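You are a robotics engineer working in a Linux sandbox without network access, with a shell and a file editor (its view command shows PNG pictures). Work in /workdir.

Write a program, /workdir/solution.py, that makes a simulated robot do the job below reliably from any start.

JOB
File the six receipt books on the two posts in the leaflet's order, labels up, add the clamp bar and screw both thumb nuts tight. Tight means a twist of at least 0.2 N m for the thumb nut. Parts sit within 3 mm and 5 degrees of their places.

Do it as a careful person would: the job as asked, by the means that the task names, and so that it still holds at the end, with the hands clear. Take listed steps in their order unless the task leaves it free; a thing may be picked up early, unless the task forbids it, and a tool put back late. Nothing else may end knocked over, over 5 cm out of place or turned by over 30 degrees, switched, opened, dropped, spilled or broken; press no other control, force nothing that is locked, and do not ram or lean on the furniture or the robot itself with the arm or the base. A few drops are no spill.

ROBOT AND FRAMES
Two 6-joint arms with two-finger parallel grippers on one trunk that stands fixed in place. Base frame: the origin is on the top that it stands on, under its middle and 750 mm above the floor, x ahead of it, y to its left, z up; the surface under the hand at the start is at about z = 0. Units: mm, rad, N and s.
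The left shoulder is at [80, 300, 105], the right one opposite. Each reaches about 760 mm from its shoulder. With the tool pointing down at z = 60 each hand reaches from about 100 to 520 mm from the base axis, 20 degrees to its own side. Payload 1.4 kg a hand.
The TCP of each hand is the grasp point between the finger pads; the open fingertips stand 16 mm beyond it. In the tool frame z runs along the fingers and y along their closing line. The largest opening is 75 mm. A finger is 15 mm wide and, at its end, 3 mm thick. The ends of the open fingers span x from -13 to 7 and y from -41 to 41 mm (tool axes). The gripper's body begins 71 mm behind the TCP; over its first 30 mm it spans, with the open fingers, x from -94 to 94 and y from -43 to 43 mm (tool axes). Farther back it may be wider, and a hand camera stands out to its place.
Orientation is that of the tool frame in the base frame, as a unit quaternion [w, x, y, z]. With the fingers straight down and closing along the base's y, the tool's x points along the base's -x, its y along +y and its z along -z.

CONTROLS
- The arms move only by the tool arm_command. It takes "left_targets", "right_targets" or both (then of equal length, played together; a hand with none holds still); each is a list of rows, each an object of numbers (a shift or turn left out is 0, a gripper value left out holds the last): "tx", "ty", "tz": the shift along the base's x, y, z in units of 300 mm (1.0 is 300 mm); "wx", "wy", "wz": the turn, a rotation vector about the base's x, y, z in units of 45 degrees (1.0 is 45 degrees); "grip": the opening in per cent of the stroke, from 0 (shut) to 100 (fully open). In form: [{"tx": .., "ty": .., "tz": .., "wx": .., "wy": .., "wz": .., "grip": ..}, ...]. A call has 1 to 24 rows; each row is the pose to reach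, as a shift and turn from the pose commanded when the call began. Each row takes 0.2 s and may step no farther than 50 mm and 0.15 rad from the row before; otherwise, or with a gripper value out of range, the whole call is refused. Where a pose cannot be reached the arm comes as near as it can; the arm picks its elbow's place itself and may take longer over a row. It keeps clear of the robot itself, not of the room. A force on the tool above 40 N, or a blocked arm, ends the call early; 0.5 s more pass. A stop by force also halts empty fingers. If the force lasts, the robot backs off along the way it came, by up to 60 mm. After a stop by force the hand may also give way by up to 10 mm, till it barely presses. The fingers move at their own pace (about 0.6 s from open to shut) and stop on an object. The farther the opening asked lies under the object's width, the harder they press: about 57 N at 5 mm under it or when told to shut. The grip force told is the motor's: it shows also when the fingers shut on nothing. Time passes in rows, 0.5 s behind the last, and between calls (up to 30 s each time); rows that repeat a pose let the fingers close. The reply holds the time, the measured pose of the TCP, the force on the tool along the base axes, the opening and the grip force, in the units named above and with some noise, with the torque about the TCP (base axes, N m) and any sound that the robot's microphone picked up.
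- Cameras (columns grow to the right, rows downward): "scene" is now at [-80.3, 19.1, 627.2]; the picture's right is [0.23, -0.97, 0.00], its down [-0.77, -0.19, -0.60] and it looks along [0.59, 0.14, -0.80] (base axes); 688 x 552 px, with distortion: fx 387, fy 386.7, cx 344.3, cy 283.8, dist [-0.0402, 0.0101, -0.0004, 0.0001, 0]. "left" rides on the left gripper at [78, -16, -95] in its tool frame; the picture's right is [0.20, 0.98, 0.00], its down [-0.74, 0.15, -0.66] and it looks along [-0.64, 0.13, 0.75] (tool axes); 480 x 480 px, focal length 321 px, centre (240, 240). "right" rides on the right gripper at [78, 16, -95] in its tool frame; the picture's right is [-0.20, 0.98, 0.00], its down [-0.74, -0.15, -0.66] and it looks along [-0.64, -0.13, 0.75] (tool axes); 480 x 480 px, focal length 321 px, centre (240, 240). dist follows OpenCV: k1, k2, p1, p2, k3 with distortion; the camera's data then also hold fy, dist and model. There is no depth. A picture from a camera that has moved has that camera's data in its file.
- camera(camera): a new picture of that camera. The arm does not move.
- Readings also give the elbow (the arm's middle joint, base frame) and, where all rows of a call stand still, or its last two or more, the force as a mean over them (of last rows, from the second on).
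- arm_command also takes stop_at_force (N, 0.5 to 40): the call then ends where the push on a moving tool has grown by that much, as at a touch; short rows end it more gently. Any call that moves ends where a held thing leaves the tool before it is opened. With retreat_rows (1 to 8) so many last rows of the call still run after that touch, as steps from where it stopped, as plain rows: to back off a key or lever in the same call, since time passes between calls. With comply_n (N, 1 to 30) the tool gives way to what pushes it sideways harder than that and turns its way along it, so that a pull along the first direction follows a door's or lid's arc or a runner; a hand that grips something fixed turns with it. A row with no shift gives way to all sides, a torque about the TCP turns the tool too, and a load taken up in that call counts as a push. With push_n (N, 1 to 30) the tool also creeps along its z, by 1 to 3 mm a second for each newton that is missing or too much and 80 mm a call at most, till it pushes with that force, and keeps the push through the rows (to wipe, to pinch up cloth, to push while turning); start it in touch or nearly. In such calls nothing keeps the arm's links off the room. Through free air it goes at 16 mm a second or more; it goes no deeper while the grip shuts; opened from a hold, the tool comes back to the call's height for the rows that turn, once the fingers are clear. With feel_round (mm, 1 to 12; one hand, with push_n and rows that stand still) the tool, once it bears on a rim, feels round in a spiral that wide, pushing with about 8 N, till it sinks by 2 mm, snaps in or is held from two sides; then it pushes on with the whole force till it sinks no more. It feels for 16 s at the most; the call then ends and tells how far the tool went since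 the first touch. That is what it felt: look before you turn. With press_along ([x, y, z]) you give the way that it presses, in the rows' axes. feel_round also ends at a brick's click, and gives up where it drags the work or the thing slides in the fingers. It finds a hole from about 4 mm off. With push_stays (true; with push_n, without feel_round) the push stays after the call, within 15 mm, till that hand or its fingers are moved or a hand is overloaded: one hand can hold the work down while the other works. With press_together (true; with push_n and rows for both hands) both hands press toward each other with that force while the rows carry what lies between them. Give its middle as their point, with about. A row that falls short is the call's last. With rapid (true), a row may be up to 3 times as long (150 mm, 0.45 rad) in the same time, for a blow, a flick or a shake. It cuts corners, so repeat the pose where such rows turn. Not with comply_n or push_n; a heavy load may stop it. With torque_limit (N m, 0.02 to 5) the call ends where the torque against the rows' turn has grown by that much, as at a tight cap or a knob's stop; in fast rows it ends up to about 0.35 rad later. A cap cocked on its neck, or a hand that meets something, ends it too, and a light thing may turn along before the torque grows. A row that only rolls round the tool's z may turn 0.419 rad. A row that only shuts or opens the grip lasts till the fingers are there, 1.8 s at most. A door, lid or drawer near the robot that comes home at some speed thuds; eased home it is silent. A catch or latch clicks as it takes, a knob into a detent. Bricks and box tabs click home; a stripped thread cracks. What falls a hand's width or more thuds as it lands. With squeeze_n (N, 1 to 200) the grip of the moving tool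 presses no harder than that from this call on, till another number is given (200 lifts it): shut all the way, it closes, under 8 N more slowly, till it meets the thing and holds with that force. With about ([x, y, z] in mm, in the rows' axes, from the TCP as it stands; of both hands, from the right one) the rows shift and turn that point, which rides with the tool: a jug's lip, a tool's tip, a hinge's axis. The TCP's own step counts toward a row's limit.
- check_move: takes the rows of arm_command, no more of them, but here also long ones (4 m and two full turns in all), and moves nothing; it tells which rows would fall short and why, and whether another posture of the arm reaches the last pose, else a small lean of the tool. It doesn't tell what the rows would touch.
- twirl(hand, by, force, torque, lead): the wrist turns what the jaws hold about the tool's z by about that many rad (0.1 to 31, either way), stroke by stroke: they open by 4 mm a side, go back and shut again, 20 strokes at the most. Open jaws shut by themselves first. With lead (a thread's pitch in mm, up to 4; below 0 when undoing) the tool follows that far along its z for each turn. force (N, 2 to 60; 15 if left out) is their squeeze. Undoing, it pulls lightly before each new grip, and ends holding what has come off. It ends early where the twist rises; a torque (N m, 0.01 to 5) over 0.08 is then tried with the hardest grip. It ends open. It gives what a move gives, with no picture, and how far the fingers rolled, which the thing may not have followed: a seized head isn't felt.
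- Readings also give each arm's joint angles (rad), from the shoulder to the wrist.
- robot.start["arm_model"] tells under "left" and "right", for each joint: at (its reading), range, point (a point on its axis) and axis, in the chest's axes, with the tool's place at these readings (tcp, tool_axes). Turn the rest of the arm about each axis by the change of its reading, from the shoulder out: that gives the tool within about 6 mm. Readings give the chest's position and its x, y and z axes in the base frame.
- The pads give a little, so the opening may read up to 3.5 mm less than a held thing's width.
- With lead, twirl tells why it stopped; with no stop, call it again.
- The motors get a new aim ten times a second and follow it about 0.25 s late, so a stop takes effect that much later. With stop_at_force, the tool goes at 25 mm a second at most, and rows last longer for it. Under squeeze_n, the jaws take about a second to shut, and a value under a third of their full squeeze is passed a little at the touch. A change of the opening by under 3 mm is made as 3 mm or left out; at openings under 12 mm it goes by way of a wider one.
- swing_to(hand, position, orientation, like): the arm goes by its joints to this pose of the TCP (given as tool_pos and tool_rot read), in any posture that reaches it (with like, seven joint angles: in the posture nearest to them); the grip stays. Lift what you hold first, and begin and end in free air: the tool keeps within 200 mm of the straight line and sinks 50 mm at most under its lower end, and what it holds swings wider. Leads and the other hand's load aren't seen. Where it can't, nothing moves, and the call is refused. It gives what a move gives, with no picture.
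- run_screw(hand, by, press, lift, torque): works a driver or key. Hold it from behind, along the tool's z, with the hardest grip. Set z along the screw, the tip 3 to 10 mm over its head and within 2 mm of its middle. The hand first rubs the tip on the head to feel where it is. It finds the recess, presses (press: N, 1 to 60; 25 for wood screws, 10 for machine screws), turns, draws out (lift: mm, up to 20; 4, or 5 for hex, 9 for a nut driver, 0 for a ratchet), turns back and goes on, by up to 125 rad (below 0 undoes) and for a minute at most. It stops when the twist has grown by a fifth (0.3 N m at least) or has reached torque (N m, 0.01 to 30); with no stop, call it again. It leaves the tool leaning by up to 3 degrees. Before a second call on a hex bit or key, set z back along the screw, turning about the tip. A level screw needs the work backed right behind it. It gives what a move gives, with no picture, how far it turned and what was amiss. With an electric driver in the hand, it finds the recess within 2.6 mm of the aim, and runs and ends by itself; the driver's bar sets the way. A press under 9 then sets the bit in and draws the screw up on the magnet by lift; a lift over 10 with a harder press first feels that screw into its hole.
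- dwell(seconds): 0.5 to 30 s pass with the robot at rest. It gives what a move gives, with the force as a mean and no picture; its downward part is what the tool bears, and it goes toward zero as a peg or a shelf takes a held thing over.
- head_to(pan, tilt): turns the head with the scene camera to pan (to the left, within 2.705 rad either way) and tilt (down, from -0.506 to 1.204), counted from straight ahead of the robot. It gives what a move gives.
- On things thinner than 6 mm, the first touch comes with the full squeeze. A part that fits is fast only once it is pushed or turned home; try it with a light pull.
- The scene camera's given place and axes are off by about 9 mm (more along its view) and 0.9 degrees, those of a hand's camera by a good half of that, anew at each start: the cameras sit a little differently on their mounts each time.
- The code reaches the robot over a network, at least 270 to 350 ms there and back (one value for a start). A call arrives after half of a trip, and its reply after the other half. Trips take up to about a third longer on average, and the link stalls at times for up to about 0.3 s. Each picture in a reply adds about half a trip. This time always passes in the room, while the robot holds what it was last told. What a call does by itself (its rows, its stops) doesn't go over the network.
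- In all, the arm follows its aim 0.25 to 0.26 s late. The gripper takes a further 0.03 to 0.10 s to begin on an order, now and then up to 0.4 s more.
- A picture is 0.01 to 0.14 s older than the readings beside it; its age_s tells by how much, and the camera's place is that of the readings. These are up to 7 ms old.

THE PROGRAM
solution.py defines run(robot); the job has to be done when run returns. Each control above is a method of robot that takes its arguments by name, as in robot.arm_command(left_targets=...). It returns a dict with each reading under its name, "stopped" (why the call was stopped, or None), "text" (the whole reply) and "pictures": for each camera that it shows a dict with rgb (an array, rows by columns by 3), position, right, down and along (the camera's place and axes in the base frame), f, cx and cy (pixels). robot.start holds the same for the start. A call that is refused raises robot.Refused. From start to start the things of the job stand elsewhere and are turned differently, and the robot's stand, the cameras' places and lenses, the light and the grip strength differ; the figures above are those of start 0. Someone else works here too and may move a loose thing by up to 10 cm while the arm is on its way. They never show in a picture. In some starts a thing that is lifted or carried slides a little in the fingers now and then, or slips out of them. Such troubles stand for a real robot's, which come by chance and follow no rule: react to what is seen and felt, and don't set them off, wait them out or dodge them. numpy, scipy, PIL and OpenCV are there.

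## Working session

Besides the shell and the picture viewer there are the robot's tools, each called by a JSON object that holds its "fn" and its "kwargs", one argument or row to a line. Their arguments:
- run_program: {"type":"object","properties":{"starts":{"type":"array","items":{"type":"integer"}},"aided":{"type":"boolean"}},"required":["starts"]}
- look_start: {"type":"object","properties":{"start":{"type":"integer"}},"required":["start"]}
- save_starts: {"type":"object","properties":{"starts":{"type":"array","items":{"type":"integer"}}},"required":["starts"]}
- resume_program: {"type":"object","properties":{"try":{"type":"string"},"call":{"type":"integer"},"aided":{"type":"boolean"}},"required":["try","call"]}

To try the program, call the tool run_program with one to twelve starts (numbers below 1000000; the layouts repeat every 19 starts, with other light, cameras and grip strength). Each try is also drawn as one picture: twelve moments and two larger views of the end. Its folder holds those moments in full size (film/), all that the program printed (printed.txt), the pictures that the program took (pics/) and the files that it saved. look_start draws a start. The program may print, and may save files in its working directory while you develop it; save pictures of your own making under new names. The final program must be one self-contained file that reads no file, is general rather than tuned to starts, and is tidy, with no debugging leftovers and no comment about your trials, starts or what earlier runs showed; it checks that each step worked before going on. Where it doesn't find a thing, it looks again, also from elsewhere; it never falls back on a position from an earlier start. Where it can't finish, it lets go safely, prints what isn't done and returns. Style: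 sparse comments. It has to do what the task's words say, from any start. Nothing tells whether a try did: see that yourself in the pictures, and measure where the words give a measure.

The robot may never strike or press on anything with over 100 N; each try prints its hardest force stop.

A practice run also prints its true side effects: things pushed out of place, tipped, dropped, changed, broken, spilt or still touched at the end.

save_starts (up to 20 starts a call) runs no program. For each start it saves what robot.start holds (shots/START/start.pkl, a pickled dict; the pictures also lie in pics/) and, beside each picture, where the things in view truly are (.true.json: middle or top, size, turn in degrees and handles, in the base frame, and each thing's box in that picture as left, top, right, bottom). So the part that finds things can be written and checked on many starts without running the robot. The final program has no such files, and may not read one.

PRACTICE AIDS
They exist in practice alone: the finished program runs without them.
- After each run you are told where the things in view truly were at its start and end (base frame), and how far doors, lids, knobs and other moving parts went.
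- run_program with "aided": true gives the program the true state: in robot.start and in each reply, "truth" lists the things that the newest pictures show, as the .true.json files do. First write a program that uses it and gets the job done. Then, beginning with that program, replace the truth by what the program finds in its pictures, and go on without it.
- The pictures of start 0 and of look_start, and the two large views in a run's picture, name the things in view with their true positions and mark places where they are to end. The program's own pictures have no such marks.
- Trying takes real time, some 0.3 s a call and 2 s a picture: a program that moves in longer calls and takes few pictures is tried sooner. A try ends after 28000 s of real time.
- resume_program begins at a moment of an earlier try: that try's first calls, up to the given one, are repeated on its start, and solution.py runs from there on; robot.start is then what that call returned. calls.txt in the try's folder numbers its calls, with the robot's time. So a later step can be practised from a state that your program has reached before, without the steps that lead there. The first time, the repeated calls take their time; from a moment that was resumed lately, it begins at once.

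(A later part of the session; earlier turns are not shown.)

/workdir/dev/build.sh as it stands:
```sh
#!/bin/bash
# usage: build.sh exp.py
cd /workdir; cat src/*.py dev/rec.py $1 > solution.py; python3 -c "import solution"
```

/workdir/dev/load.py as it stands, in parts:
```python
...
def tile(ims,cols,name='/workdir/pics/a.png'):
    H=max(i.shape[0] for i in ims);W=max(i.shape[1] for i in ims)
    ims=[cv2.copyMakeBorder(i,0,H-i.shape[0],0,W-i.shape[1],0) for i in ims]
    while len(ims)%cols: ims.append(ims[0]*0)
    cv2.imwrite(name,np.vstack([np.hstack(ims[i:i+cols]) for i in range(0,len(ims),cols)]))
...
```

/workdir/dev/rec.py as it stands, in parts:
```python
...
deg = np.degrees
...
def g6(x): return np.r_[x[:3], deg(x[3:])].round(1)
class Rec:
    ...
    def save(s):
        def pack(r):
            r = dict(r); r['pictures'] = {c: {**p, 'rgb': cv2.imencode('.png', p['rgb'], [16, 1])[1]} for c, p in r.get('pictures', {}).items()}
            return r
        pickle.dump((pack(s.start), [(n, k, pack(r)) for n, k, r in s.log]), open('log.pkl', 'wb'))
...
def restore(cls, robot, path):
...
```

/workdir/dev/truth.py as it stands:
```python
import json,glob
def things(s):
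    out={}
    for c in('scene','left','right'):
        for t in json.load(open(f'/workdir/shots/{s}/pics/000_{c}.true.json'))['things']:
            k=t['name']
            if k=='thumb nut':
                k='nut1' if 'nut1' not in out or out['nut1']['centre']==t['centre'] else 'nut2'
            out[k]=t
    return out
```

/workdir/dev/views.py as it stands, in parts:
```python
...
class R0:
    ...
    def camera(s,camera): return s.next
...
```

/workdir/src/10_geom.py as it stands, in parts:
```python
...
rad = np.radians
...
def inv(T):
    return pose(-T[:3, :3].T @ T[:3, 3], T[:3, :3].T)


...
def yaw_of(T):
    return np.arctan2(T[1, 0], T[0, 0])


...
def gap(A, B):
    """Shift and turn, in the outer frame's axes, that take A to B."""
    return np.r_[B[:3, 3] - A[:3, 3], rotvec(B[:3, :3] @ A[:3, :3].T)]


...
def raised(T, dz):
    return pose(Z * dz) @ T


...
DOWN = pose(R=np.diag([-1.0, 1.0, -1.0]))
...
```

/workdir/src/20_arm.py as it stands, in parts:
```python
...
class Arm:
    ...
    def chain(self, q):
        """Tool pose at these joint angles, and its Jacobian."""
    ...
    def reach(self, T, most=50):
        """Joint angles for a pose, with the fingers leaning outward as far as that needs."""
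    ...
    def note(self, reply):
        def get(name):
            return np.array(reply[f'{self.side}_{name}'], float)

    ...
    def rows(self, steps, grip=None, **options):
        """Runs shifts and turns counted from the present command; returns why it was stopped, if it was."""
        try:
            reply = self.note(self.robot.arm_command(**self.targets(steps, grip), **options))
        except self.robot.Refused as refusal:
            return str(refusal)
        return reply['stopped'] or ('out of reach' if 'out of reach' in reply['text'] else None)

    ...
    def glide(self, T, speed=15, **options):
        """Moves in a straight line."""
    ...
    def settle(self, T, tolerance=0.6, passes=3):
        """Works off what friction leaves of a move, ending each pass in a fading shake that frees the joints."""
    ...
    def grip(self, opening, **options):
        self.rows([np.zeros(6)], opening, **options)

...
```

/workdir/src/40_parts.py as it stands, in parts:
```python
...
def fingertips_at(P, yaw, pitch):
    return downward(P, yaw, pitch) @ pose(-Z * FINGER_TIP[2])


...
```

```bash
cd /workdir && cat runs/019*/printed.txt | cut -c1-220 | head -40
```

```text
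0 turned None (0.3,-0.6,96.9) yaw -89.3 up [-0.37 -0.01] [ 2.2 -2.7  1.9] [0.05, -0.03, 0.13] 23.1 14.1 840.0
shut (1.4,0.9,94.0) yaw -1.0 up [-0.34  0.55] [-1.   0.2 -0.6] [-0.05, -0.03, 0.03] 23.3 10.2 843.2
1 turned None (2.4,-1.6,94.7) yaw -89.0 up [-1.63 -0.12] [-7.3  5.1 -4. ] [-0.04, -0.06, 0.09] 23.3 10.2 847.7
shut (0.1,-1.3,97.1) yaw -1.1 up [-0.5   2.19] [-0.8  1.7 -0.3] [0.04, 0.05, -0.05] 24.6 12.1 850.6
2 turned None (-0.6,1.0,96.9) yaw -89.1 up [-1.43 -0.48] [-0.6  2.6 -0.2] [-0.08, -0.1, 0.04] 24.4 11.3 855.1
shut (0.7,0.1,93.7) yaw -0.7 up [-0.47  0.89] [-0.6  0.   1.7] [0.04, -0.07, -0.02] 24.7 12.5 858.1
3 turned None (1.5,-0.3,94.4) yaw -88.9 up [-1.42 -0.26] [0.2 1.6 0.1] [-0.01, 0.02, 0.13] 24.7 12.1 862.2
      T thumb nut [278.0, 123.0, 103.0] -49.0 0 [95.0, 110.0]
4 turned None (0.3,0.5,96.6) yaw -88.6 up [-1.33 -0.61] [ 5.3 -2.9  2. ] [-0.1, 0.09, 0.05] 23.2 8.5 871.5
5 turned None (1.3,0.4,94.3) yaw -89.0 up [-1.77 -0.34] [-3.6  3.4 -0.7] [-0.01, -0.08, 0.12] 24.4 10.0 879.0
6 turned None (0.7,0.1,95.8) yaw -88.5 up [-1.78 -0.69] [ 2.  -2.7  2.2] [0.1, -0.05, 0.12] 23.2 12.9 888.0
7 turned None (0.6,0.2,94.0) yaw -88.1 up [-1.78 -0.59] [0.4 0.4 0.6] [0.02, 0.01, 0.05] 24.8 7.7 895.8
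      T thumb nut [278.0, 123.0, 102.0] 38.0 0 [95.0, 110.0]
8 turned None (0.2,0.1,95.1) yaw -88.1 up [-1.67 -0.71] [-5.4  3.7 -0.1] [0.08, -0.14, 0.08] 23.2 13.1 904.8
9 turned None (1.4,0.1,93.0) yaw -88.5 up [-2.04 -1.01] [-0.3  0.9 -1.1] [0.04, -0.07, 0.08] 23.3 10.2 914.1
10 turned None (-0.8,1.1,94.9) yaw -88.9 up [-1.56 -0.7 ] [-4.3  2.5  0. ] [0.05, -0.19, 0.12] 24.6 9.8 922.5
11 turned None (2.3,-0.8,93.1) yaw -88.7 up [-1.91 -0.9 ] [ 0.1 -0.6 -0.6] [0.02, -0.09, 0.05] 23.2 13.5 930.1
      T thumb nut [279.0, 123.0, 102.0] 156.0 0 [94.0, 109.0]
12 turned None (-0.0,0.7,94.9) yaw -88.1 up [-1.47 -1.07] [-0.1 -1.6  1.3] [0.05, -0.14, 0.13] 23.3 8.2 938.9
13 turned None (0.1,-0.0,93.0) yaw -88.0 up [-1.13 -1.21] [-1.4  0.4  0.4] [0.08, -0.16, 0.04] 23.3 11.4 951.3
14 turned None (-0.1,0.4,93.7) yaw -88.6 up [-0.89 -0.88] [-1.4  3.9  0.2] [-0.14, 0.02, 0.01] 24.7 7.5 959.4
15 turned None (1.4,-0.5,91.7) yaw -88.5 up [-1.55 -0.6 ] [-2.1  3.  -1.8] [-0.11, -0.03, 0.13] 23.2 12.6 967.5
      T thumb nut [279.0, 123.0, 101.0] -68.0 0 [94.0, 109.0]
16 turned None (-0.0,0.4,93.4) yaw -89.0 up [-1.33 -0.72] [ 1.  -0.9  1.1] [-0.08, 0.0, 0.11] 24.2 12.1 975.8
17 turned None (1.7,-0.6,92.6) yaw -88.6 up [-1.47 -1.05] [ 5.8 -3.4  4.3] [-0.02, 0.06, 0.1] 23.3 12.2 984.3
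18 turned None (-0.5,0.9,92.2) yaw -87.8 up [-0.69 -1.47] [-1.   1.4  2. ] [0.03, -0.04, 0.07] 24.7 12.8 997.1
19 turned None (-0.9,0.6,92.8) yaw -88.7 up [-0.45 -1.14] [-2.6  1.8  0.7] [-0.06, -0.02, -0.01] 23.3 7.5 1006.0
      T thumb nut [279.0, 123.0, 101.0] 22.0 0 [93.0, 108.0]
20 turned None (1.1,-0.5,91.3) yaw -88.8 up [-0.68 -1.23] [-3.7  2.9  0.2] [-0.14, -0.01, 0.11] 23.3 9.7 1014.9
21 turned None (0.0,0.4,92.2) yaw -88.5 up [-0.93 -1.56] [-5.6  4.2 -0.7] [-0.07, 0.0, 0.1] 23.3 11.7 1022.9
22 turned None (0.2,0.1,91.6) yaw -87.8 up [-0.07 -0.73] [ 2.4 -1.   2.3] [-0.12, -0.02, 0.09] 24.4 11.9 1035.0
23 turned None (1.4,-1.0,91.7) yaw -88.6 up [-0.78 -1.  ] [-0.1 -0.8  0.9] [-0.02, -0.01, 0.05] 24.7 12.9 1043.9
      T thumb nut [279.0, 123.0, 100.0] 41.0 0 [92.0, 107.0]
24 turned None (-0.2,-0.7,91.6) yaw -88.4 up [-0.67 -1.23] [ 0.4 -2.   2. ] [0.05, -0.01, 0.08] 23.3 7.9 1052.6
25 turned None (0.1,0.4,92.9) yaw -88.8 up [-0.78 -1.  ] [-3.1  4.1  0.2] [-0.1, -0.01, 0.07] 23.3 9.2 1060.7
26 turned None (-0.5,-0.3,91.6) yaw -87.6 up [-0.1  -1.29] [-0.4 -0.8  0.4] [0.01, -0.16, 0.11] 24.6 13.3 1072.9
27 turned None (-1.8,0.8,91.9) yaw -88.8 up [-0.2  -0.82] [ 2.3 -0.7  2.9] [-0.1, 0.2, 0.09] 23.0 11.5 1081.2
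      T thumb nut [279.0, 123.0, 99.0] 112.0 0 [92.0, 107.0]
28 turned stopped in row 12 (left hand): the torque grew by the amount asked; the commanded pose is now the measured one (2.7,-0.7,91.2) yaw -78.2 up [-0.35 -0.93] [-0.1  0.2  0.5] [0.08, 0.03, -0.03] 23.4 10.5 1091.3
      T thumb nut [279.0, 123.0, 99.0] 33.0 0 [92.0, 107.0]
```

```bash
cd /workdir && cat > /tmp/exp.py <<'E'
def run(robot):
    robot = Rec(robot)
    try:
        job = restore(Job, robot, '/workdir/runs/019_start28/state_464.pkl')
        nut = job.nuts[0]
        base, seat, side = pickle.load(open('/workdir/runs/018_start28/nut.pkl', 'rb'))
        arm = job.arms[side == 'right']
        def truth():
            r = robot.camera(camera=side)
            return [(x['centre'], x['yaw']) for x in r.get('truth', []) if ('nut' in x['name'] and x['centre'][2] > 50) or 'base' in x['name']]
        y0 = yaw_of(seat @ inv(arm.held[nut]) @ DOWN)
        def tool(a, pitch, z=92): return base @ fingertips_at([-40, 14, z + 6.5 + pitch / 15], y0 - rad(a), rad(pitch))
        def rd(T): return arm.chain(arm.reach(T))[0]
        def go(a0, angles, pitch, **kw): return arm.rows([gap(rd(tool(a0, pitch)), rd(tool(a, pitch))) for a in angles], **kw)
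        def say(tag, a, pitch, t=True):
            print(tag, g6(gap(tool(a, pitch), arm.pose)), arm.force, arm.reply[f'{arm.side}_ft_torque'], arm.opening, arm.squeeze, arm.reply['time'], truth() if t else '')
        def ramp_up(pitch, squeeze, n, da):
            arm.grip(33); arm.glide(tool(20, pitch), grip=33); arm.settle(tool(20, pitch)); say('set', 20, pitch, False)
            arm.grip(0, squeeze_n=squeeze); say('shut', 20, pitch)
            for i in range(n):
                a = 20 + da * i
                go(a, [a + da / 2] + [a + da] * 3, pitch); say(f'  +{da * (i + 1)}', a + da, pitch, i % 2)
        ramp_up(0, 20, 8, 4)
        pitch = 30
        arm.grip(33); arm.glide(raised(arm.pose, 15)); arm.glide(raised(tool(90, pitch), 15)); arm.glide(tool(90, pitch)); arm.settle(tool(90, pitch))
        up, down = np.linspace(0, 90, 13)[1:], np.linspace(90, 0, 13)[1:]
        for i in range(2):
            arm.grip(0, squeeze_n=40); go(90, down, pitch); say('undone', 0, pitch); arm.grip(33); go(0, up, pitch)
        go(90, down, pitch); arm.settle(tool(0, pitch))
        for i in range(5):
            arm.grip(0, squeeze_n=20); say('shut', 0, pitch, False)
            s = go(0, up, pitch, torque_limit=0.15); say(f'turned {s}', 90, pitch)
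            if s: break
            arm.grip(33); go(90, down[2::3], pitch, rapid=True)
        ramp_up(30, 20, 6, 4)
        ramp_up(30, 60, 10, 5)
    except Exception:
        traceback.print_exc(file=__import__('sys').stdout)
    finally:
        robot.save()
E
dev/build.sh /tmp/exp.py
```

```text
(no output)
```

{"fn": "resume_program", "kwargs": {
  "try": "019_start28",
  "call": 464,
  "aided": true
}}

```text
start 28: the program ran to its end; ended at 1233 s after 80 calls; force stops 0; side effects: rf nut1 is still touched; picture: runs/020_start28/film.png
truly, at the start (base frame, mm): post file base middle [318.0, 107.0, 51.0], turned -3.0 degrees; january receipt book middle [310.0, -156.0, 14.0], turned -79.0 degrees; february receipt book middle [355.0, 367.0, 14.0], turned 101.0 degrees; march receipt book middle [160.0, 254.0, 14.0], turned -88.0 degrees; april receipt book middle [226.0, -169.0, 14.0], turned -82.0 degrees; may receipt book middle [237.0, 317.0, 14.0], turned 95.0 degrees; june receipt book middle [392.0, -144.0, 14.0], turned -83.0 degrees; clamp bar middle [440.0, 350.0, 18.0], turned -90.0 degrees; thumb nut middle [445.0, -275.0, 8.0], turned 33.0 degrees; thumb nut middle [463.0, -97.0, 16.0], turned 84.0 degrees; left receipt board middle [310.0, 350.0, 4.0], turned -90.0 degrees; ballpoint pen middle [271.0, -320.0, 4.0], turned -172.0 degrees; right receipt board middle [327.0, -154.0, 4.0], turned -81.0 degrees; tape roll middle [655.0, 385.0, 24.0], turned 180.0 degrees; receipt file leaflet middle [633.0, 108.0, 133.0], turned -88.0 degrees; file cover middle [519.0, -591.0, 44.0], turned to -0.0 degrees (shut 0.0, open 178.0)
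truly, at the end (base frame, mm): post file base middle [318.0, 107.0, 51.0], turned -3.0 degrees; january receipt book middle [317.0, 105.0, 22.0], turned -3.0 degrees; february receipt book middle [318.0, 104.0, 34.0], turned -3.0 degrees; march receipt book middle [318.0, 104.0, 46.0], turned -3.0 degrees; april receipt book middle [318.0, 104.0, 58.0], turned -3.0 degrees; may receipt book middle [318.0, 104.0, 70.0], turned -3.0 degrees; june receipt book middle [318.0, 104.0, 82.0], turned -3.0 degrees; clamp bar middle [319.0, 121.0, 98.0], turned 177.0 degrees; thumb nut middle [445.0, -275.0, 8.0], turned 33.0 degrees; thumb nut middle [279.0, 123.0, 99.0], turned -14.0 degrees; left receipt board middle [310.0, 350.0, 4.0], turned -90.0 degrees; ballpoint pen middle [271.0, -320.0, 4.0], turned -172.0 degrees; right receipt board middle [327.0, -154.0, 4.0], turned -81.0 degrees; file cover middle [426.0, -666.0, 119.0], turned to -0.0 degrees (shut 0.0, open 178.0); lever arch file middle [425.0, -665.0, 83.0], turned -144.0 degrees; receipt file leaflet middle [633.0, 108.0, 133.0], turned -88.0 degrees
truly, parts that move: file cover turns from 0 (shut) to 178 (open) degrees: -0 at the start, -0 to -0 on the way, -0 at the end
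.0, 107.0, 51.0], -3.0), ([279.0, 123.0, 99.0], 28.0)]
set [ 0.3 -0.2  0.   0.1  0.2  0.2] [-1.1 -0.2 -1. ] [-0.04, -0.02, -0.01] 32.8 0.0 1190.7 
shut [ 0.6  0.8 -0.1  0.3 -0.1  0.2] [-1.1  0.8 -0.8] [-0.01, -0.13, -0.07] 24.4 19.0 1192.2 [([318.0, 107.0, 51.0], -3.0), ([279.0, 123.0, 99.0], 28.0)]
  +4 [ 1.   1.1 -0.2  0.7 -0.1  0.3] [-0.4 -1.6  0.7] [0.08, -0.03, 0.01] 24.1 18.2 1194.3 
  +8 [ 0.1  0.8 -0.4  0.7 -0.2  0.2] [ 0.  -1.4 -0.3] [0.07, -0.03, 0.04] 23.6 19.5 1196.5 [([318.0, 107.0, 51.0], -3.0), ([279.0, 123.0, 99.0], 28.0)]
  +12 [-0.6  0.8 -0.3  1.   0.3 -0.3] [-0.2 -1.7  0. ] [0.0, -0.09, -0.03] 23.1 16.5 1198.8 
  +16 [-0.3  1.  -0.3  0.5  0.1  0.4] [-1.2 -3.2  1. ] [0.16, 0.01, 0.1] 22.8 19.1 1200.9 [([318.0, 107.0, 51.0], -3.0), ([279.0, 123.0, 99.0], 28.0)]
  +20 [-0.2  1.  -0.5  0.3  0.1  0.8] [-1.2 -2.3 -0.1] [0.13, 0.0, 0.14] 22.8 19.4 1203.1 
  +24 [-0.5  0.9 -0.7  0.4 -0.1  0.8] [ 0.7 -2.5  1.2] [0.07, -0.04, 0.15] 22.8 19.5 1204.8 [([318.0, 107.0, 51.0], -3.0), ([279.0, 123.0, 99.0], 23.0)]
set [ 0.4  0.2 -0.1 -0.1 -0.2 -0. ] [-0.9  0.8 -0.7] [-0.03, -0.03, -0.01] 32.8 0.0 1211.6 
shut [ 0.1  0.7 -0.2 -0.  -0.1  0.1] [-0.1 -0.1 -1. ] [0.12, 0.05, 0.01] 24.2 49.9 1212.9 [([318.0, 107.0, 51.0], -3.0), ([279.0, 123.0, 99.0], 23.0)]
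  +5 [ 0.2  0.5 -0.2  0.1 -0.1  1.5] [-0.4 -1.4  0.3] [-0.15, -0.07, 0.13] 24.2 50.3 1215.1 
  +10 [ 0.2  0.7 -0.3  0.3 -0.4  1.3] [-0.8 -2.2  0.9] [-0.13, -0.08, 0.15] 24.2 50.0 1216.8 [([318.0, 107.0, 51.0], -3.0), ([279.0, 123.0, 99.0], 14.0)]
  +15 [ 0.5  1.  -0.3  0.1 -0.4  1.2] [ 0.1 -2.2  1.3] [0.03, -0.05, 0.11] 24.2 50.0 1219.0 
  +20 [ 0.4  0.8 -0.3  0.1 -0.3  1.3] [-0.5 -1.6  0.2] [0.0, -0.06, 0.19] 24.2 50.2 1220.7 [([318.0, 107.0, 51.0], -3.0), ([279.0, 123.0, 99.0], 4.0)]
  +25 [ 0.4  0.9 -0.6  0.1 -0.5  1. ] [ 0.6 -1.9  0.3] [0.09, 0.03, 0.16] 24.2 50.2 1222.9 
  +30 [ 0.6  0.9 -0.5 -0.  -0.   1.4] [-0.5 -1.3  1.2] [-0.12, 0.0, 0.16] 24.2 49.9 1224.6 [([318.0, 107.0, 51.0], -3.0), ([279.0, 123.0, 99.0], -5.0)]
  +35 [ 0.5  0.8 -0.4  0.   0.1  1.8] [ 0.4 -1.5  0.4] [-0.13, 0.04, 0.16] 24.2 50.5 1226.8 
  +40 [ 0.3  0.4 -0.4 -0.1 -0.2  1.5] [ 0.4 -1.8 -0.3] [0.0, 0.07, 0.2] 24.2 49.9 1228.4 [([318.0, 107.0, 51.0], -3.0), ([279.0, 123.0, 99.0], -14.0)]
  +45 [ 0.3  0.8 -0.4 -0.2 -0.1  1. ] [ 2.5 -3.6  2.8] [0.2, 0.06, 0.21] 24.0 50.4 1230.6 
  +50 [-0.5  1.3 -0.6  0.2 -0.1  0.3] [-0.1 -0.7  0.3] [-0.09, -0.05, 0.0] 23.4 50.2 1232.3 [([318.0, 107.0, 51.0], -3.0), ([279.0, 123.0, 99.0], -14.0)]
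```

```bash
cd /workdir && cat runs/020*/printed.txt | cut -c1-220 | head -32
```

```text
set [-0.2  0.6 -0.1 -0.   0.   0.1] [-0.6 -0.1  0.2] [-0.05, 0.0, 0.02] 33.3 0.1 1100.3 
shut [-0.5  0.7  0.4 -0.1  0.   0. ] [-0.9  0.2  0. ] [0.06, 0.0, 0.02] 24.0 19.1 1102.0 [([318.0, 107.0, 51.0], -3.0), ([279.0, 123.0, 99.0], 33.0)]
  +4 [-0.1  0.6  0.3 -0.1 -0.   0.8] [-1.8  1.4  0. ] [0.01, 0.02, 0.01] 23.7 17.7 1104.2 
  +8 [ 0.3  0.4  0.4 -0.2 -0.3  0.1] [-0.5  2.2  0.1] [-0.11, -0.02, -0.07] 23.1 19.0 1106.4 [([318.0, 107.0, 51.0], -3.0), ([279.0, 123.0, 99.0], 34.0)]
  +12 [ 0.6  0.4  0.4 -0.2 -0.2  1.1] [-1.4  1.   0.5] [0.08, 0.13, 0.06] 22.9 17.8 1108.6 
  +16 [ 0.5  0.6  0.4 -0.1 -0.3  1.4] [-1.6  4.1 -0.2] [-0.22, 0.01, 0.07] 22.8 17.4 1110.3 [([318.0, 107.0, 51.0], -3.0), ([279.0, 123.0, 99.0], 31.0)]
  +20 [ 0.8  0.3  0.4 -0.2 -0.2  2. ] [-1.3  1.7  1.3] [0.03, -0.07, 0.14] 22.8 17.9 1112.5 
  +24 [ 0.8  0.3  0.5 -0.1 -0.4  1.9] [-2.1  1.3 -0.1] [-0.03, 0.13, 0.22] 22.8 17.6 1114.2 [([318.0, 107.0, 51.0], -3.0), ([279.0, 123.0, 99.0], 24.0)]
  +28 [ 0.7  0.1  0.4 -0.3 -0.4  1.6] [-2.   1.   0.5] [0.08, -0.04, 0.17] 22.8 17.7 1116.4 
  +32 [ 0.9  0.2  0.5 -0.5 -0.4  1.8] [-0.8  0.8  0.3] [-0.06, 0.05, 0.19] 22.9 17.8 1118.0 [([318.0, 107.0, 51.0], -3.0), ([279.0, 123.0, 99.0], 16.0)]
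undone [-0.4  0.9  0.2  0.4 -0.3 -0.9] [-1.8  6.2 -0.2] [-0.05, 0.18, -0.15] 22.6 39.3 1132.7 [([318.0, 107.0, 51.0], -3.0), ([279.0, 123.0, 99.0], 107.0)]
undone [ 0.5  1.9 -0.2  0.2 -0.5 -0.3] [-3.4  6.9  0. ] [-0.14, -0.25, -0.14] 22.6 38.3 1142.3 [([318.0, 107.0, 51.0], -3.0), ([279.0, 123.0, 99.0], -162.0)]
shut [-0.1  0.7 -0.6  0.3  0.2  0. ] [-3.5  4.4 -0.4] [-0.04, -0.05, 0.02] 22.8 19.0 1162.3 
turned None [-0.4  0.8 -1.3  0.8 -0.1  0.9] [-1.2 -0.3  0.1] [-0.02, 0.02, 0.14] 22.8 18.7 1168.0 [([318.0, 107.0, 51.0], -3.0), ([279.0, 123.0, 99.0], 111.0)]
shut [-0.2  0.8  0.1  0.1  0.1  0.1] [-0.4  2.2 -0.1] [-0.09, 0.03, -0.03] 22.8 19.0 1173.0 
turned stopped in row 12 (left hand): the torque grew by the amount asked; the commanded pose is now the measured one [-0.9 -0.4 -0.9  0.4  0.   7.7] [-0.4  0.   1.2] [-0.05, -0.09, -0.08] 22.9 18.4 1179.7 [([318.0, 107.
set [ 0.3 -0.2  0.   0.1  0.2  0.2] [-1.1 -0.2 -1. ] [-0.04, -0.02, -0.01] 32.8 0.0 1190.7 
shut [ 0.6  0.8 -0.1  0.3 -0.1  0.2] [-1.1  0.8 -0.8] [-0.01, -0.13, -0.07] 24.4 19.0 1192.2 [([318.0, 107.0, 51.0], -3.0), ([279.0, 123.0, 99.0], 28.0)]
  +4 [ 1.   1.1 -0.2  0.7 -0.1  0.3] [-0.4 -1.6  0.7] [0.08, -0.03, 0.01] 24.1 18.2 1194.3 
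  +8 [ 0.1  0.8 -0.4  0.7 -0.2  0.2] [ 0.  -1.4 -0.3] [0.07, -0.03, 0.04] 23.6 19.5 1196.5 [([318.0, 107.0, 51.0], -3.0), ([279.0, 123.0, 99.0], 28.0)]
  +12 [-0.6  0.8 -0.3  1.   0.3 -0.3] [-0.2 -1.7  0. ] [0.0, -0.09, -0.03] 23.1 16.5 1198.8 
  +16 [-0.3  1.  -0.3  0.5  0.1  0.4] [-1.2 -3.2  1. ] [0.16, 0.01, 0.1] 22.8 19.1 1200.9 [([318.0, 107.0, 51.0], -3.0), ([279.0, 123.0, 99.0], 28.0)]
  +20 [-0.2  1.  -0.5  0.3  0.1  0.8] [-1.2 -2.3 -0.1] [0.13, 0.0, 0.14] 22.8 19.4 1203.1 
  +24 [-0.5  0.9 -0.7  0.4 -0.1  0.8] [ 0.7 -2.5  1.2] [0.07, -0.04, 0.15] 22.8 19.5 1204.8 [([318.0, 107.0, 51.0], -3.0), ([279.0, 123.0, 99.0], 23.0)]
set [ 0.4  0.2 -0.1 -0.1 -0.2 -0. ] [-0.9  0.8 -0.7] [-0.03, -0.03, -0.01] 32.8 0.0 1211.6 
shut [ 0.1  0.7 -0.2 -0.  -0.1  0.1] [-0.1 -0.1 -1. ] [0.12, 0.05, 0.01] 24.2 49.9 1212.9 [([318.0, 107.0, 51.0], -3.0), ([279.0, 123.0, 99.0], 23.0)]
  +5 [ 0.2  0.5 -0.2  0.1 -0.1  1.5] [-0.4 -1.4  0.3] [-0.15, -0.07, 0.13] 24.2 50.3 1215.1 
  +10 [ 0.2  0.7 -0.3  0.3 -0.4  1.3] [-0.8 -2.2  0.9] [-0.13, -0.08, 0.15] 24.2 50.0 1216.8 [([318.0, 107.0, 51.0], -3.0), ([279.0, 123.0, 99.0], 14.0)]
  +15 [ 0.5  1.  -0.3  0.1 -0.4  1.2] [ 0.1 -2.2  1.3] [0.03, -0.05, 0.11] 24.2 50.0 1219.0 
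  +20 [ 0.4  0.8 -0.3  0.1 -0.3  1.3] [-0.5 -1.6  0.2] [0.0, -0.06, 0.19] 24.2 50.2 1220.7 [([318.0, 107.0, 51.0], -3.0), ([279.0, 123.0, 99.0], 4.0)]
  +25 [ 0.4  0.9 -0.6  0.1 -0.5  1. ] [ 0.6 -1.9  0.3] [0.09, 0.03, 0.16] 24.2 50.2 1222.9 
  +30 [ 0.6  0.9 -0.5 -0.  -0.   1.4] [-0.5 -1.3  1.2] [-0.12, 0.0, 0.16] 24.2 49.9 1224.6 [([318.0, 107.0, 51.0], -3.0), ([279.0, 123.0, 99.0], -5.0)]
```

```bash
cd /workdir && cat > /tmp/exp.py <<'E'
def run(robot):
    robot = Rec(robot)
    try:
        job = restore(Job, robot, '/workdir/runs/019_start28/state_464.pkl')
        nut = job.nuts[0]
        base, seat, side = pickle.load(open('/workdir/runs/018_start28/nut.pkl', 'rb'))
        arm = job.arms[side == 'right']
        def truth():
            r = robot.camera(camera=side)
            return [(x['centre'][2], x['yaw']) for x in r.get('truth', []) if ('nut' in x['name'] and x['centre'][2] > 50) or 'base' in x['name']]
        y0 = yaw_of(seat @ inv(arm.held[nut]) @ DOWN)
        def tool(a, pitch=0, z=92): return base @ fingertips_at([-40, 14, z + 6.5 + pitch / 15], y0 - rad(a), rad(pitch))
        def rd(T): return arm.chain(arm.reach(T))[0]
        def go(a0, angles, pitch=0, **kw): return arm.rows([gap(rd(tool(a0, pitch)), rd(tool(a, pitch))) for a in angles], **kw)
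        def now(): return -deg(gap(tool(0), arm.pose)[5])
        def say(tag):
            print(tag, round(now(), 1), arm.force, arm.reply[f'{arm.side}_ft_torque'], arm.opening, arm.squeeze, arm.reply['time'], truth())
        def regrip(a):
            arm.grip(33); arm.glide(tool(a), grip=33); arm.settle(tool(a)); arm.grip(0, squeeze_n=200); say('shut')
        regrip(-10)
        for limit in (0.1, 0.2, 0.25, 0.3, 0.4):
            for _ in range(2):
                a = now()
                if a > 60: regrip(a - 90); a = now()
                s = go(a, a + 2 * np.arange(1, 25), torque_limit=limit); say(f'limit {limit} {s and s[:18]}')
                if s: break
        regrip(now() + 0); a = now(); go(a, a - 7.5 * np.arange(1, 13)); say('undone')
        regrip(now() + 90); a = now(); go(a, a - 7.5 * np.arange(1, 13)); say('undone')
        for torque in (0.1, 0.2, 0.3, 0.45, 0.7):
            arm.grip(33); arm.glide(tool(20), grip=33); arm.settle(tool(20))
            arm.note(robot.twirl(hand=side, by=6.0, force=20, torque=torque, lead=0.7)); say(f'twirl {torque}')
            print('      ', [l for l in arm.reply['text'].split('\n') if not l.startswith(('left', 'right', 'time', 'chest', 'head'))])
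    except Exception:
        traceback.print_exc(file=__import__('sys').stdout)
    finally:
        robot.save()
E
dev/build.sh /tmp/exp.py
```

```text
(no output)
```

{"fn": "resume_program", "kwargs": {
  "try": "019_start28",
  "call": 464,
  "aided": true
}}

```text
start 28: the program ran to its end; ended at 1187 s after 39 calls; force stops 0; side effects: rf nut1 is still touched; picture: runs/021_start28/film.png
truly, at the start (base frame, mm): post file base middle [318.0, 107.0, 51.0], turned -3.0 degrees; january receipt book middle [310.0, -156.0, 14.0], turned -79.0 degrees; february receipt book middle [355.0, 367.0, 14.0], turned 101.0 degrees; march receipt book middle [160.0, 254.0, 14.0], turned -88.0 degrees; april receipt book middle [226.0, -169.0, 14.0], turned -82.0 degrees; may receipt book middle [237.0, 317.0, 14.0], turned 95.0 degrees; june receipt book middle [392.0, -144.0, 14.0], turned -83.0 degrees; clamp bar middle [440.0, 350.0, 18.0], turned -90.0 degrees; thumb nut middle [445.0, -275.0, 8.0], turned 33.0 degrees; thumb nut middle [463.0, -97.0, 16.0], turned 84.0 degrees; left receipt board middle [310.0, 350.0, 4.0], turned -90.0 degrees; ballpoint pen middle [271.0, -320.0, 4.0], turned -172.0 degrees; right receipt board middle [327.0, -154.0, 4.0], turned -81.0 degrees; tape roll middle [655.0, 385.0, 24.0], turned 180.0 degrees; receipt file leaflet middle [633.0, 108.0, 133.0], turned -88.0 degrees; file cover middle [519.0, -591.0, 44.0], turned to -0.0 degrees (shut 0.0, open 178.0)
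truly, at the end (base frame, mm): post file base middle [318.0, 107.0, 51.0], turned -3.0 degrees; january receipt book middle [317.0, 105.0, 22.0], turned -3.0 degrees; february receipt book middle [319.0, 104.0, 34.0], turned -3.0 degrees; march receipt book middle [318.0, 104.0, 46.0], turned -3.0 degrees; april receipt book middle [318.0, 104.0, 58.0], turned -3.0 degrees; may receipt book middle [318.0, 104.0, 69.0], turned -3.0 degrees; june receipt book middle [318.0, 104.0, 81.0], turned -3.0 degrees; clamp bar middle [319.0, 121.0, 97.0], turned 177.0 degrees; thumb nut middle [445.0, -275.0, 8.0], turned 33.0 degrees; thumb nut middle [279.0, 123.0, 99.0], turned -149.0 degrees; left receipt board middle [310.0, 350.0, 4.0], turned -90.0 degrees; ballpoint pen middle [271.0, -320.0, 4.0], turned -172.0 degrees; right receipt board middle [327.0, -154.0, 4.0], turned -81.0 degrees; file cover middle [426.0, -666.0, 119.0], turned to -0.0 degrees (shut 0.0, open 178.0); receipt file leaflet middle [633.0, 108.0, 133.0], turned -88.0 degrees; lever arch file middle [425.0, -665.0, 83.0], turned -144.0 degrees
truly, parts that move: file cover turns from 0 (shut) to 178 (open) degrees: -0 at the start, -0 to -0 on the way, -0 at the end
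shut -10.3 [-1.5  0.5  0.4] [-0.24, -0.05, 0.07] 22.8 50.8 1108.9 [(51.0, -3.0), (99.0, 33.0)]
limit 0.1 stopped in row 15  14.0 [ 1.2 -0.7  0.5] [-0.08, 0.06, -0.01] 22.7 49.9 1116.0 [(51.0, -3.0), (99.0, 7.0)]
limit 0.2 stopped in row 24  56.7 [0.2 0.  0.2] [0.0, 0.07, -0.06] 22.7 50.1 1123.5 [(51.0, -3.0), (99.0, -36.0)]
limit 0.25 stopped in row 15  79.9 [ 1.3 -1.2 -0.1] [0.03, 0.08, -0.03] 22.7 50.0 1128.6 [(51.0, -3.0), (99.0, -59.0)]
shut -9.9 [-0.2 -0.8 -0.5] [-0.1, -0.05, 0.03] 22.7 49.9 1145.1 [(51.0, -3.0), (99.0, -59.0)]
limit 0.3 None 35.3 [-5.8  4.5  0.2] [-0.19, -0.05, 0.48] 22.7 49.9 1152.5 [(51.0, -3.0), (99.0, -103.0)]
limit 0.3 None 82.2 [-0.2  0.7  0. ] [-0.03, 0.01, 0.56] 22.8 50.4 1160.3 [(51.0, -3.0), (99.0, -149.0)]
shut -8.1 [ 0.5 -0.3  1.2] [0.04, -0.04, 0.06] 22.8 49.9 1170.4 [(51.0, -3.0), (99.0, -149.0)]
limit 0.4 stopped in row 3 ( -8.6 [-0.1 -0.4  0.4] [-0.12, -0.07, 0.15] 22.8 49.4 1172.5 [(51.0, -3.0), (99.0, -149.0)]
shut -8.9 [-0.5  1.5  0.1] [-0.22, -0.08, 0.07] 22.7 50.2 1186.2 [(51.0, -3.0), (99.0, -149.0)]
Traceback (most recent call last):
  File "solution.py", line 1609, in run
    regrip(now() + 0); a = now(); go(a, a - 7.5 * np.arange(1, 13)); say('undone')
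                                  ~~^^^^^^^^^^^^^^^^^^^^^^^^^^^^^^^
  File "solution.py", line 1596, in go
    def go(a0, angles, pitch=0, **kw): return arm.rows([gap(rd(tool(a0, pitch)), rd(tool(a, pitch))) for a in angles], **kw)
                                                                                 ~~^^^^^^^^^^^^^^^^
  File "solution.py", line 1595, in rd
    def rd(T): return arm.chain(arm.reach(T))[0]
                      ~~~~~~~~~^^^^^^^^^^^^^^
  File "solution.py", line 133, in chain
    for axis, point, angle in zip(self.axes, self.points, q - self.home):
                                                          ~~^~~~~~~~~~~
TypeError: unsupported operand type(s) for -: 'NoneType' and 'float'
```

```bash
cd /workdir && cat runs/021*/printed.txt | cut -c1-420 | head -12
```

```text
shut -10.3 [-1.5  0.5  0.4] [-0.24, -0.05, 0.07] 22.8 50.8 1108.9 [(51.0, -3.0), (99.0, 33.0)]
limit 0.1 stopped in row 15  14.0 [ 1.2 -0.7  0.5] [-0.08, 0.06, -0.01] 22.7 49.9 1116.0 [(51.0, -3.0), (99.0, 7.0)]
limit 0.2 stopped in row 24  56.7 [0.2 0.  0.2] [0.0, 0.07, -0.06] 22.7 50.1 1123.5 [(51.0, -3.0), (99.0, -36.0)]
limit 0.25 stopped in row 15  79.9 [ 1.3 -1.2 -0.1] [0.03, 0.08, -0.03] 22.7 50.0 1128.6 [(51.0, -3.0), (99.0, -59.0)]
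shut -9.9 [-0.2 -0.8 -0.5] [-0.1, -0.05, 0.03] 22.7 49.9 1145.1 [(51.0, -3.0), (99.0, -59.0)]
limit 0.3 None 35.3 [-5.8  4.5  0.2] [-0.19, -0.05, 0.48] 22.7 49.9 1152.5 [(51.0, -3.0), (99.0, -103.0)]
limit 0.3 None 82.2 [-0.2  0.7  0. ] [-0.03, 0.01, 0.56] 22.8 50.4 1160.3 [(51.0, -3.0), (99.0, -149.0)]
shut -8.1 [ 0.5 -0.3  1.2] [0.04, -0.04, 0.06] 22.8 49.9 1170.4 [(51.0, -3.0), (99.0, -149.0)]
limit 0.4 stopped in row 3 ( -8.6 [-0.1 -0.4  0.4] [-0.12, -0.07, 0.15] 22.8 49.4 1172.5 [(51.0, -3.0), (99.0, -149.0)]
shut -8.9 [-0.5  1.5  0.1] [-0.22, -0.08, 0.07] 22.7 50.2 1186.2 [(51.0, -3.0), (99.0, -149.0)]
Traceback (most recent call last):
  File "solution.py", line 1609, in run
```

```bash
cd /workdir && cat > /tmp/t.py <<'E'
exec(open('/workdir/dev/load.py').read()); exec(open('/workdir/dev/truth.py').read())
for s in range(19):
    t=things(s); print(s,[(k[:5],t[k]['centre'][:2],t[k]['yaw'],t[k]['tilt']) for k in ('post file base','clamp bar','nut1','nut2') if k in t])
tile([cv2.resize(cv2.imread(f'shots/{s}/pics/000_scene.png')[120:500,100:660],None,fx=1.3,fy=1.3) for s in (6,7,8,11)],2)
E
python3 /tmp/t.py
```

```text
0 [('post ', [280.0, 114.0], -8.0, 0), ('clamp', [452.0, 255.0], -69.0, 13), ('nut1', [337.0, -266.0], -176.0, 43), ('nut2', [435.0, -197.0], -151.0, 0)]
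1 [('post ', [391.0, 91.0], -32.0, 0), ('clamp', [508.0, 277.0], -93.0, 0), ('nut1', [502.0, -291.0], -28.0, 0), ('nut2', [419.0, -108.0], 125.0, 48)]
2 [('post ', [354.0, 143.0], 164.0, 0), ('clamp', [455.0, 309.0], 79.0, 16), ('nut1', [467.0, -75.0], 42.0, 0), ('nut2', [468.0, -224.0], 162.0, 0)]
3 [('post ', [363.0, 140.0], 160.0, 0), ('clamp', [442.0, 358.0], -92.0, 0), ('nut1', [448.0, -118.0], 85.0, 0), ('nut2', [468.0, -273.0], -93.0, 0)]
4 [('post ', [333.0, -30.0], -112.0, 0), ('clamp', [457.0, 264.0], 40.0, 8), ('nut1', [462.0, -172.0], 173.0, 54), ('nut2', [457.0, -267.0], -175.0, 0)]
5 [('post ', [349.0, -61.0], -107.0, 0), ('clamp', [518.0, 180.0], -90.0, 0), ('nut1', [491.0, -212.0], 4.0, 0), ('nut2', [405.0, -428.0], 157.0, 0)]
6 [('post ', [448.0, -25.0], 19.0, 0), ('clamp', [481.0, 184.0], -92.0, 0), ('nut1', [511.0, -276.0], -3.0, 44), ('nut2', [515.0, -241.0], 155.0, 0)]
7 [('post ', [438.0, -21.0], 176.0, 0), ('clamp', [513.0, 130.0], -109.0, 99), ('nut1', [511.0, -263.0], -96.0, 0), ('nut2', [503.0, -332.0], -96.0, 0)]
8 [('post ', [447.0, 24.0], -176.0, 0), ('clamp', [504.0, 238.0], -87.0, 0), ('nut1', [425.0, -163.0], -115.0, 0), ('nut2', [500.0, -331.0], -43.0, 0)]
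9 [('post ', [318.0, 107.0], -3.0, 0), ('clamp', [440.0, 350.0], -90.0, 0), ('nut1', [445.0, -275.0], 33.0, 0), ('nut2', [463.0, -97.0], 84.0, 0)]
10 [('post ', [316.0, -24.0], -160.0, 0), ('clamp', [502.0, 216.0], -89.0, 0), ('nut1', [497.0, -226.0], -60.0, 0), ('nut2', [511.0, -286.0], -72.0, 12)]
11 [('post ', [383.0, 172.0], -91.0, 0), ('clamp', [371.0, 278.0], -1.0, 99), ('nut1', [455.0, -189.0], 88.0, 0), ('nut2', [463.0, -85.0], 103.0, 0)]
12 [('post ', [386.0, 102.0], 5.0, 0), ('clamp', [491.0, 278.0], -86.0, 19), ('nut1', [491.0, -319.0], 117.0, 0), ('nut2', [412.0, -328.0], -119.0, 12)]
13 [('post ', [411.0, -81.0], -79.0, 0), ('clamp', [499.0, 102.0], -78.0, 16), ('nut1', [457.0, -234.0], 32.0, 0), ('nut2', [489.0, -382.0], -71.0, 0)]
14 [('post ', [372.0, 122.0], -12.0, 0), ('clamp', [425.0, 333.0], -98.0, 0), ('nut1', [402.0, -137.0], -119.0, 0), ('nut2', [467.0, -204.0], -22.0, 12)]
15 [('post ', [398.0, 194.0], -161.0, 0), ('clamp', [508.0, 413.0], -89.0, 0), ('nut1', [464.0, -172.0], 30.0, 49), ('nut2', [519.0, -223.0], 118.0, 0)]
16 [('post ', [362.0, -75.0], -73.0, 0), ('clamp', [524.0, 151.0], -95.0, 20), ('nut1', [518.0, -252.0], -15.0, 12), ('nut2', [421.0, -427.0], 173.0, 49)]
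17 [('post ', [366.0, 180.0], -162.0, 0), ('clamp', [480.0, 378.0], -95.0, 0), ('nut1', [523.0, -78.0], -94.0, 90), ('nut2', [482.0, -12.0], -9.0, 11)]
18 [('post ', [409.0, 187.0], 160.0, 0), ('clamp', [518.0, 391.0], -99.0, 0), ('nut1', [516.0, -223.0], -32.0, 0), ('nut2', [479.0, -11.0], -130.0, 0)]
```

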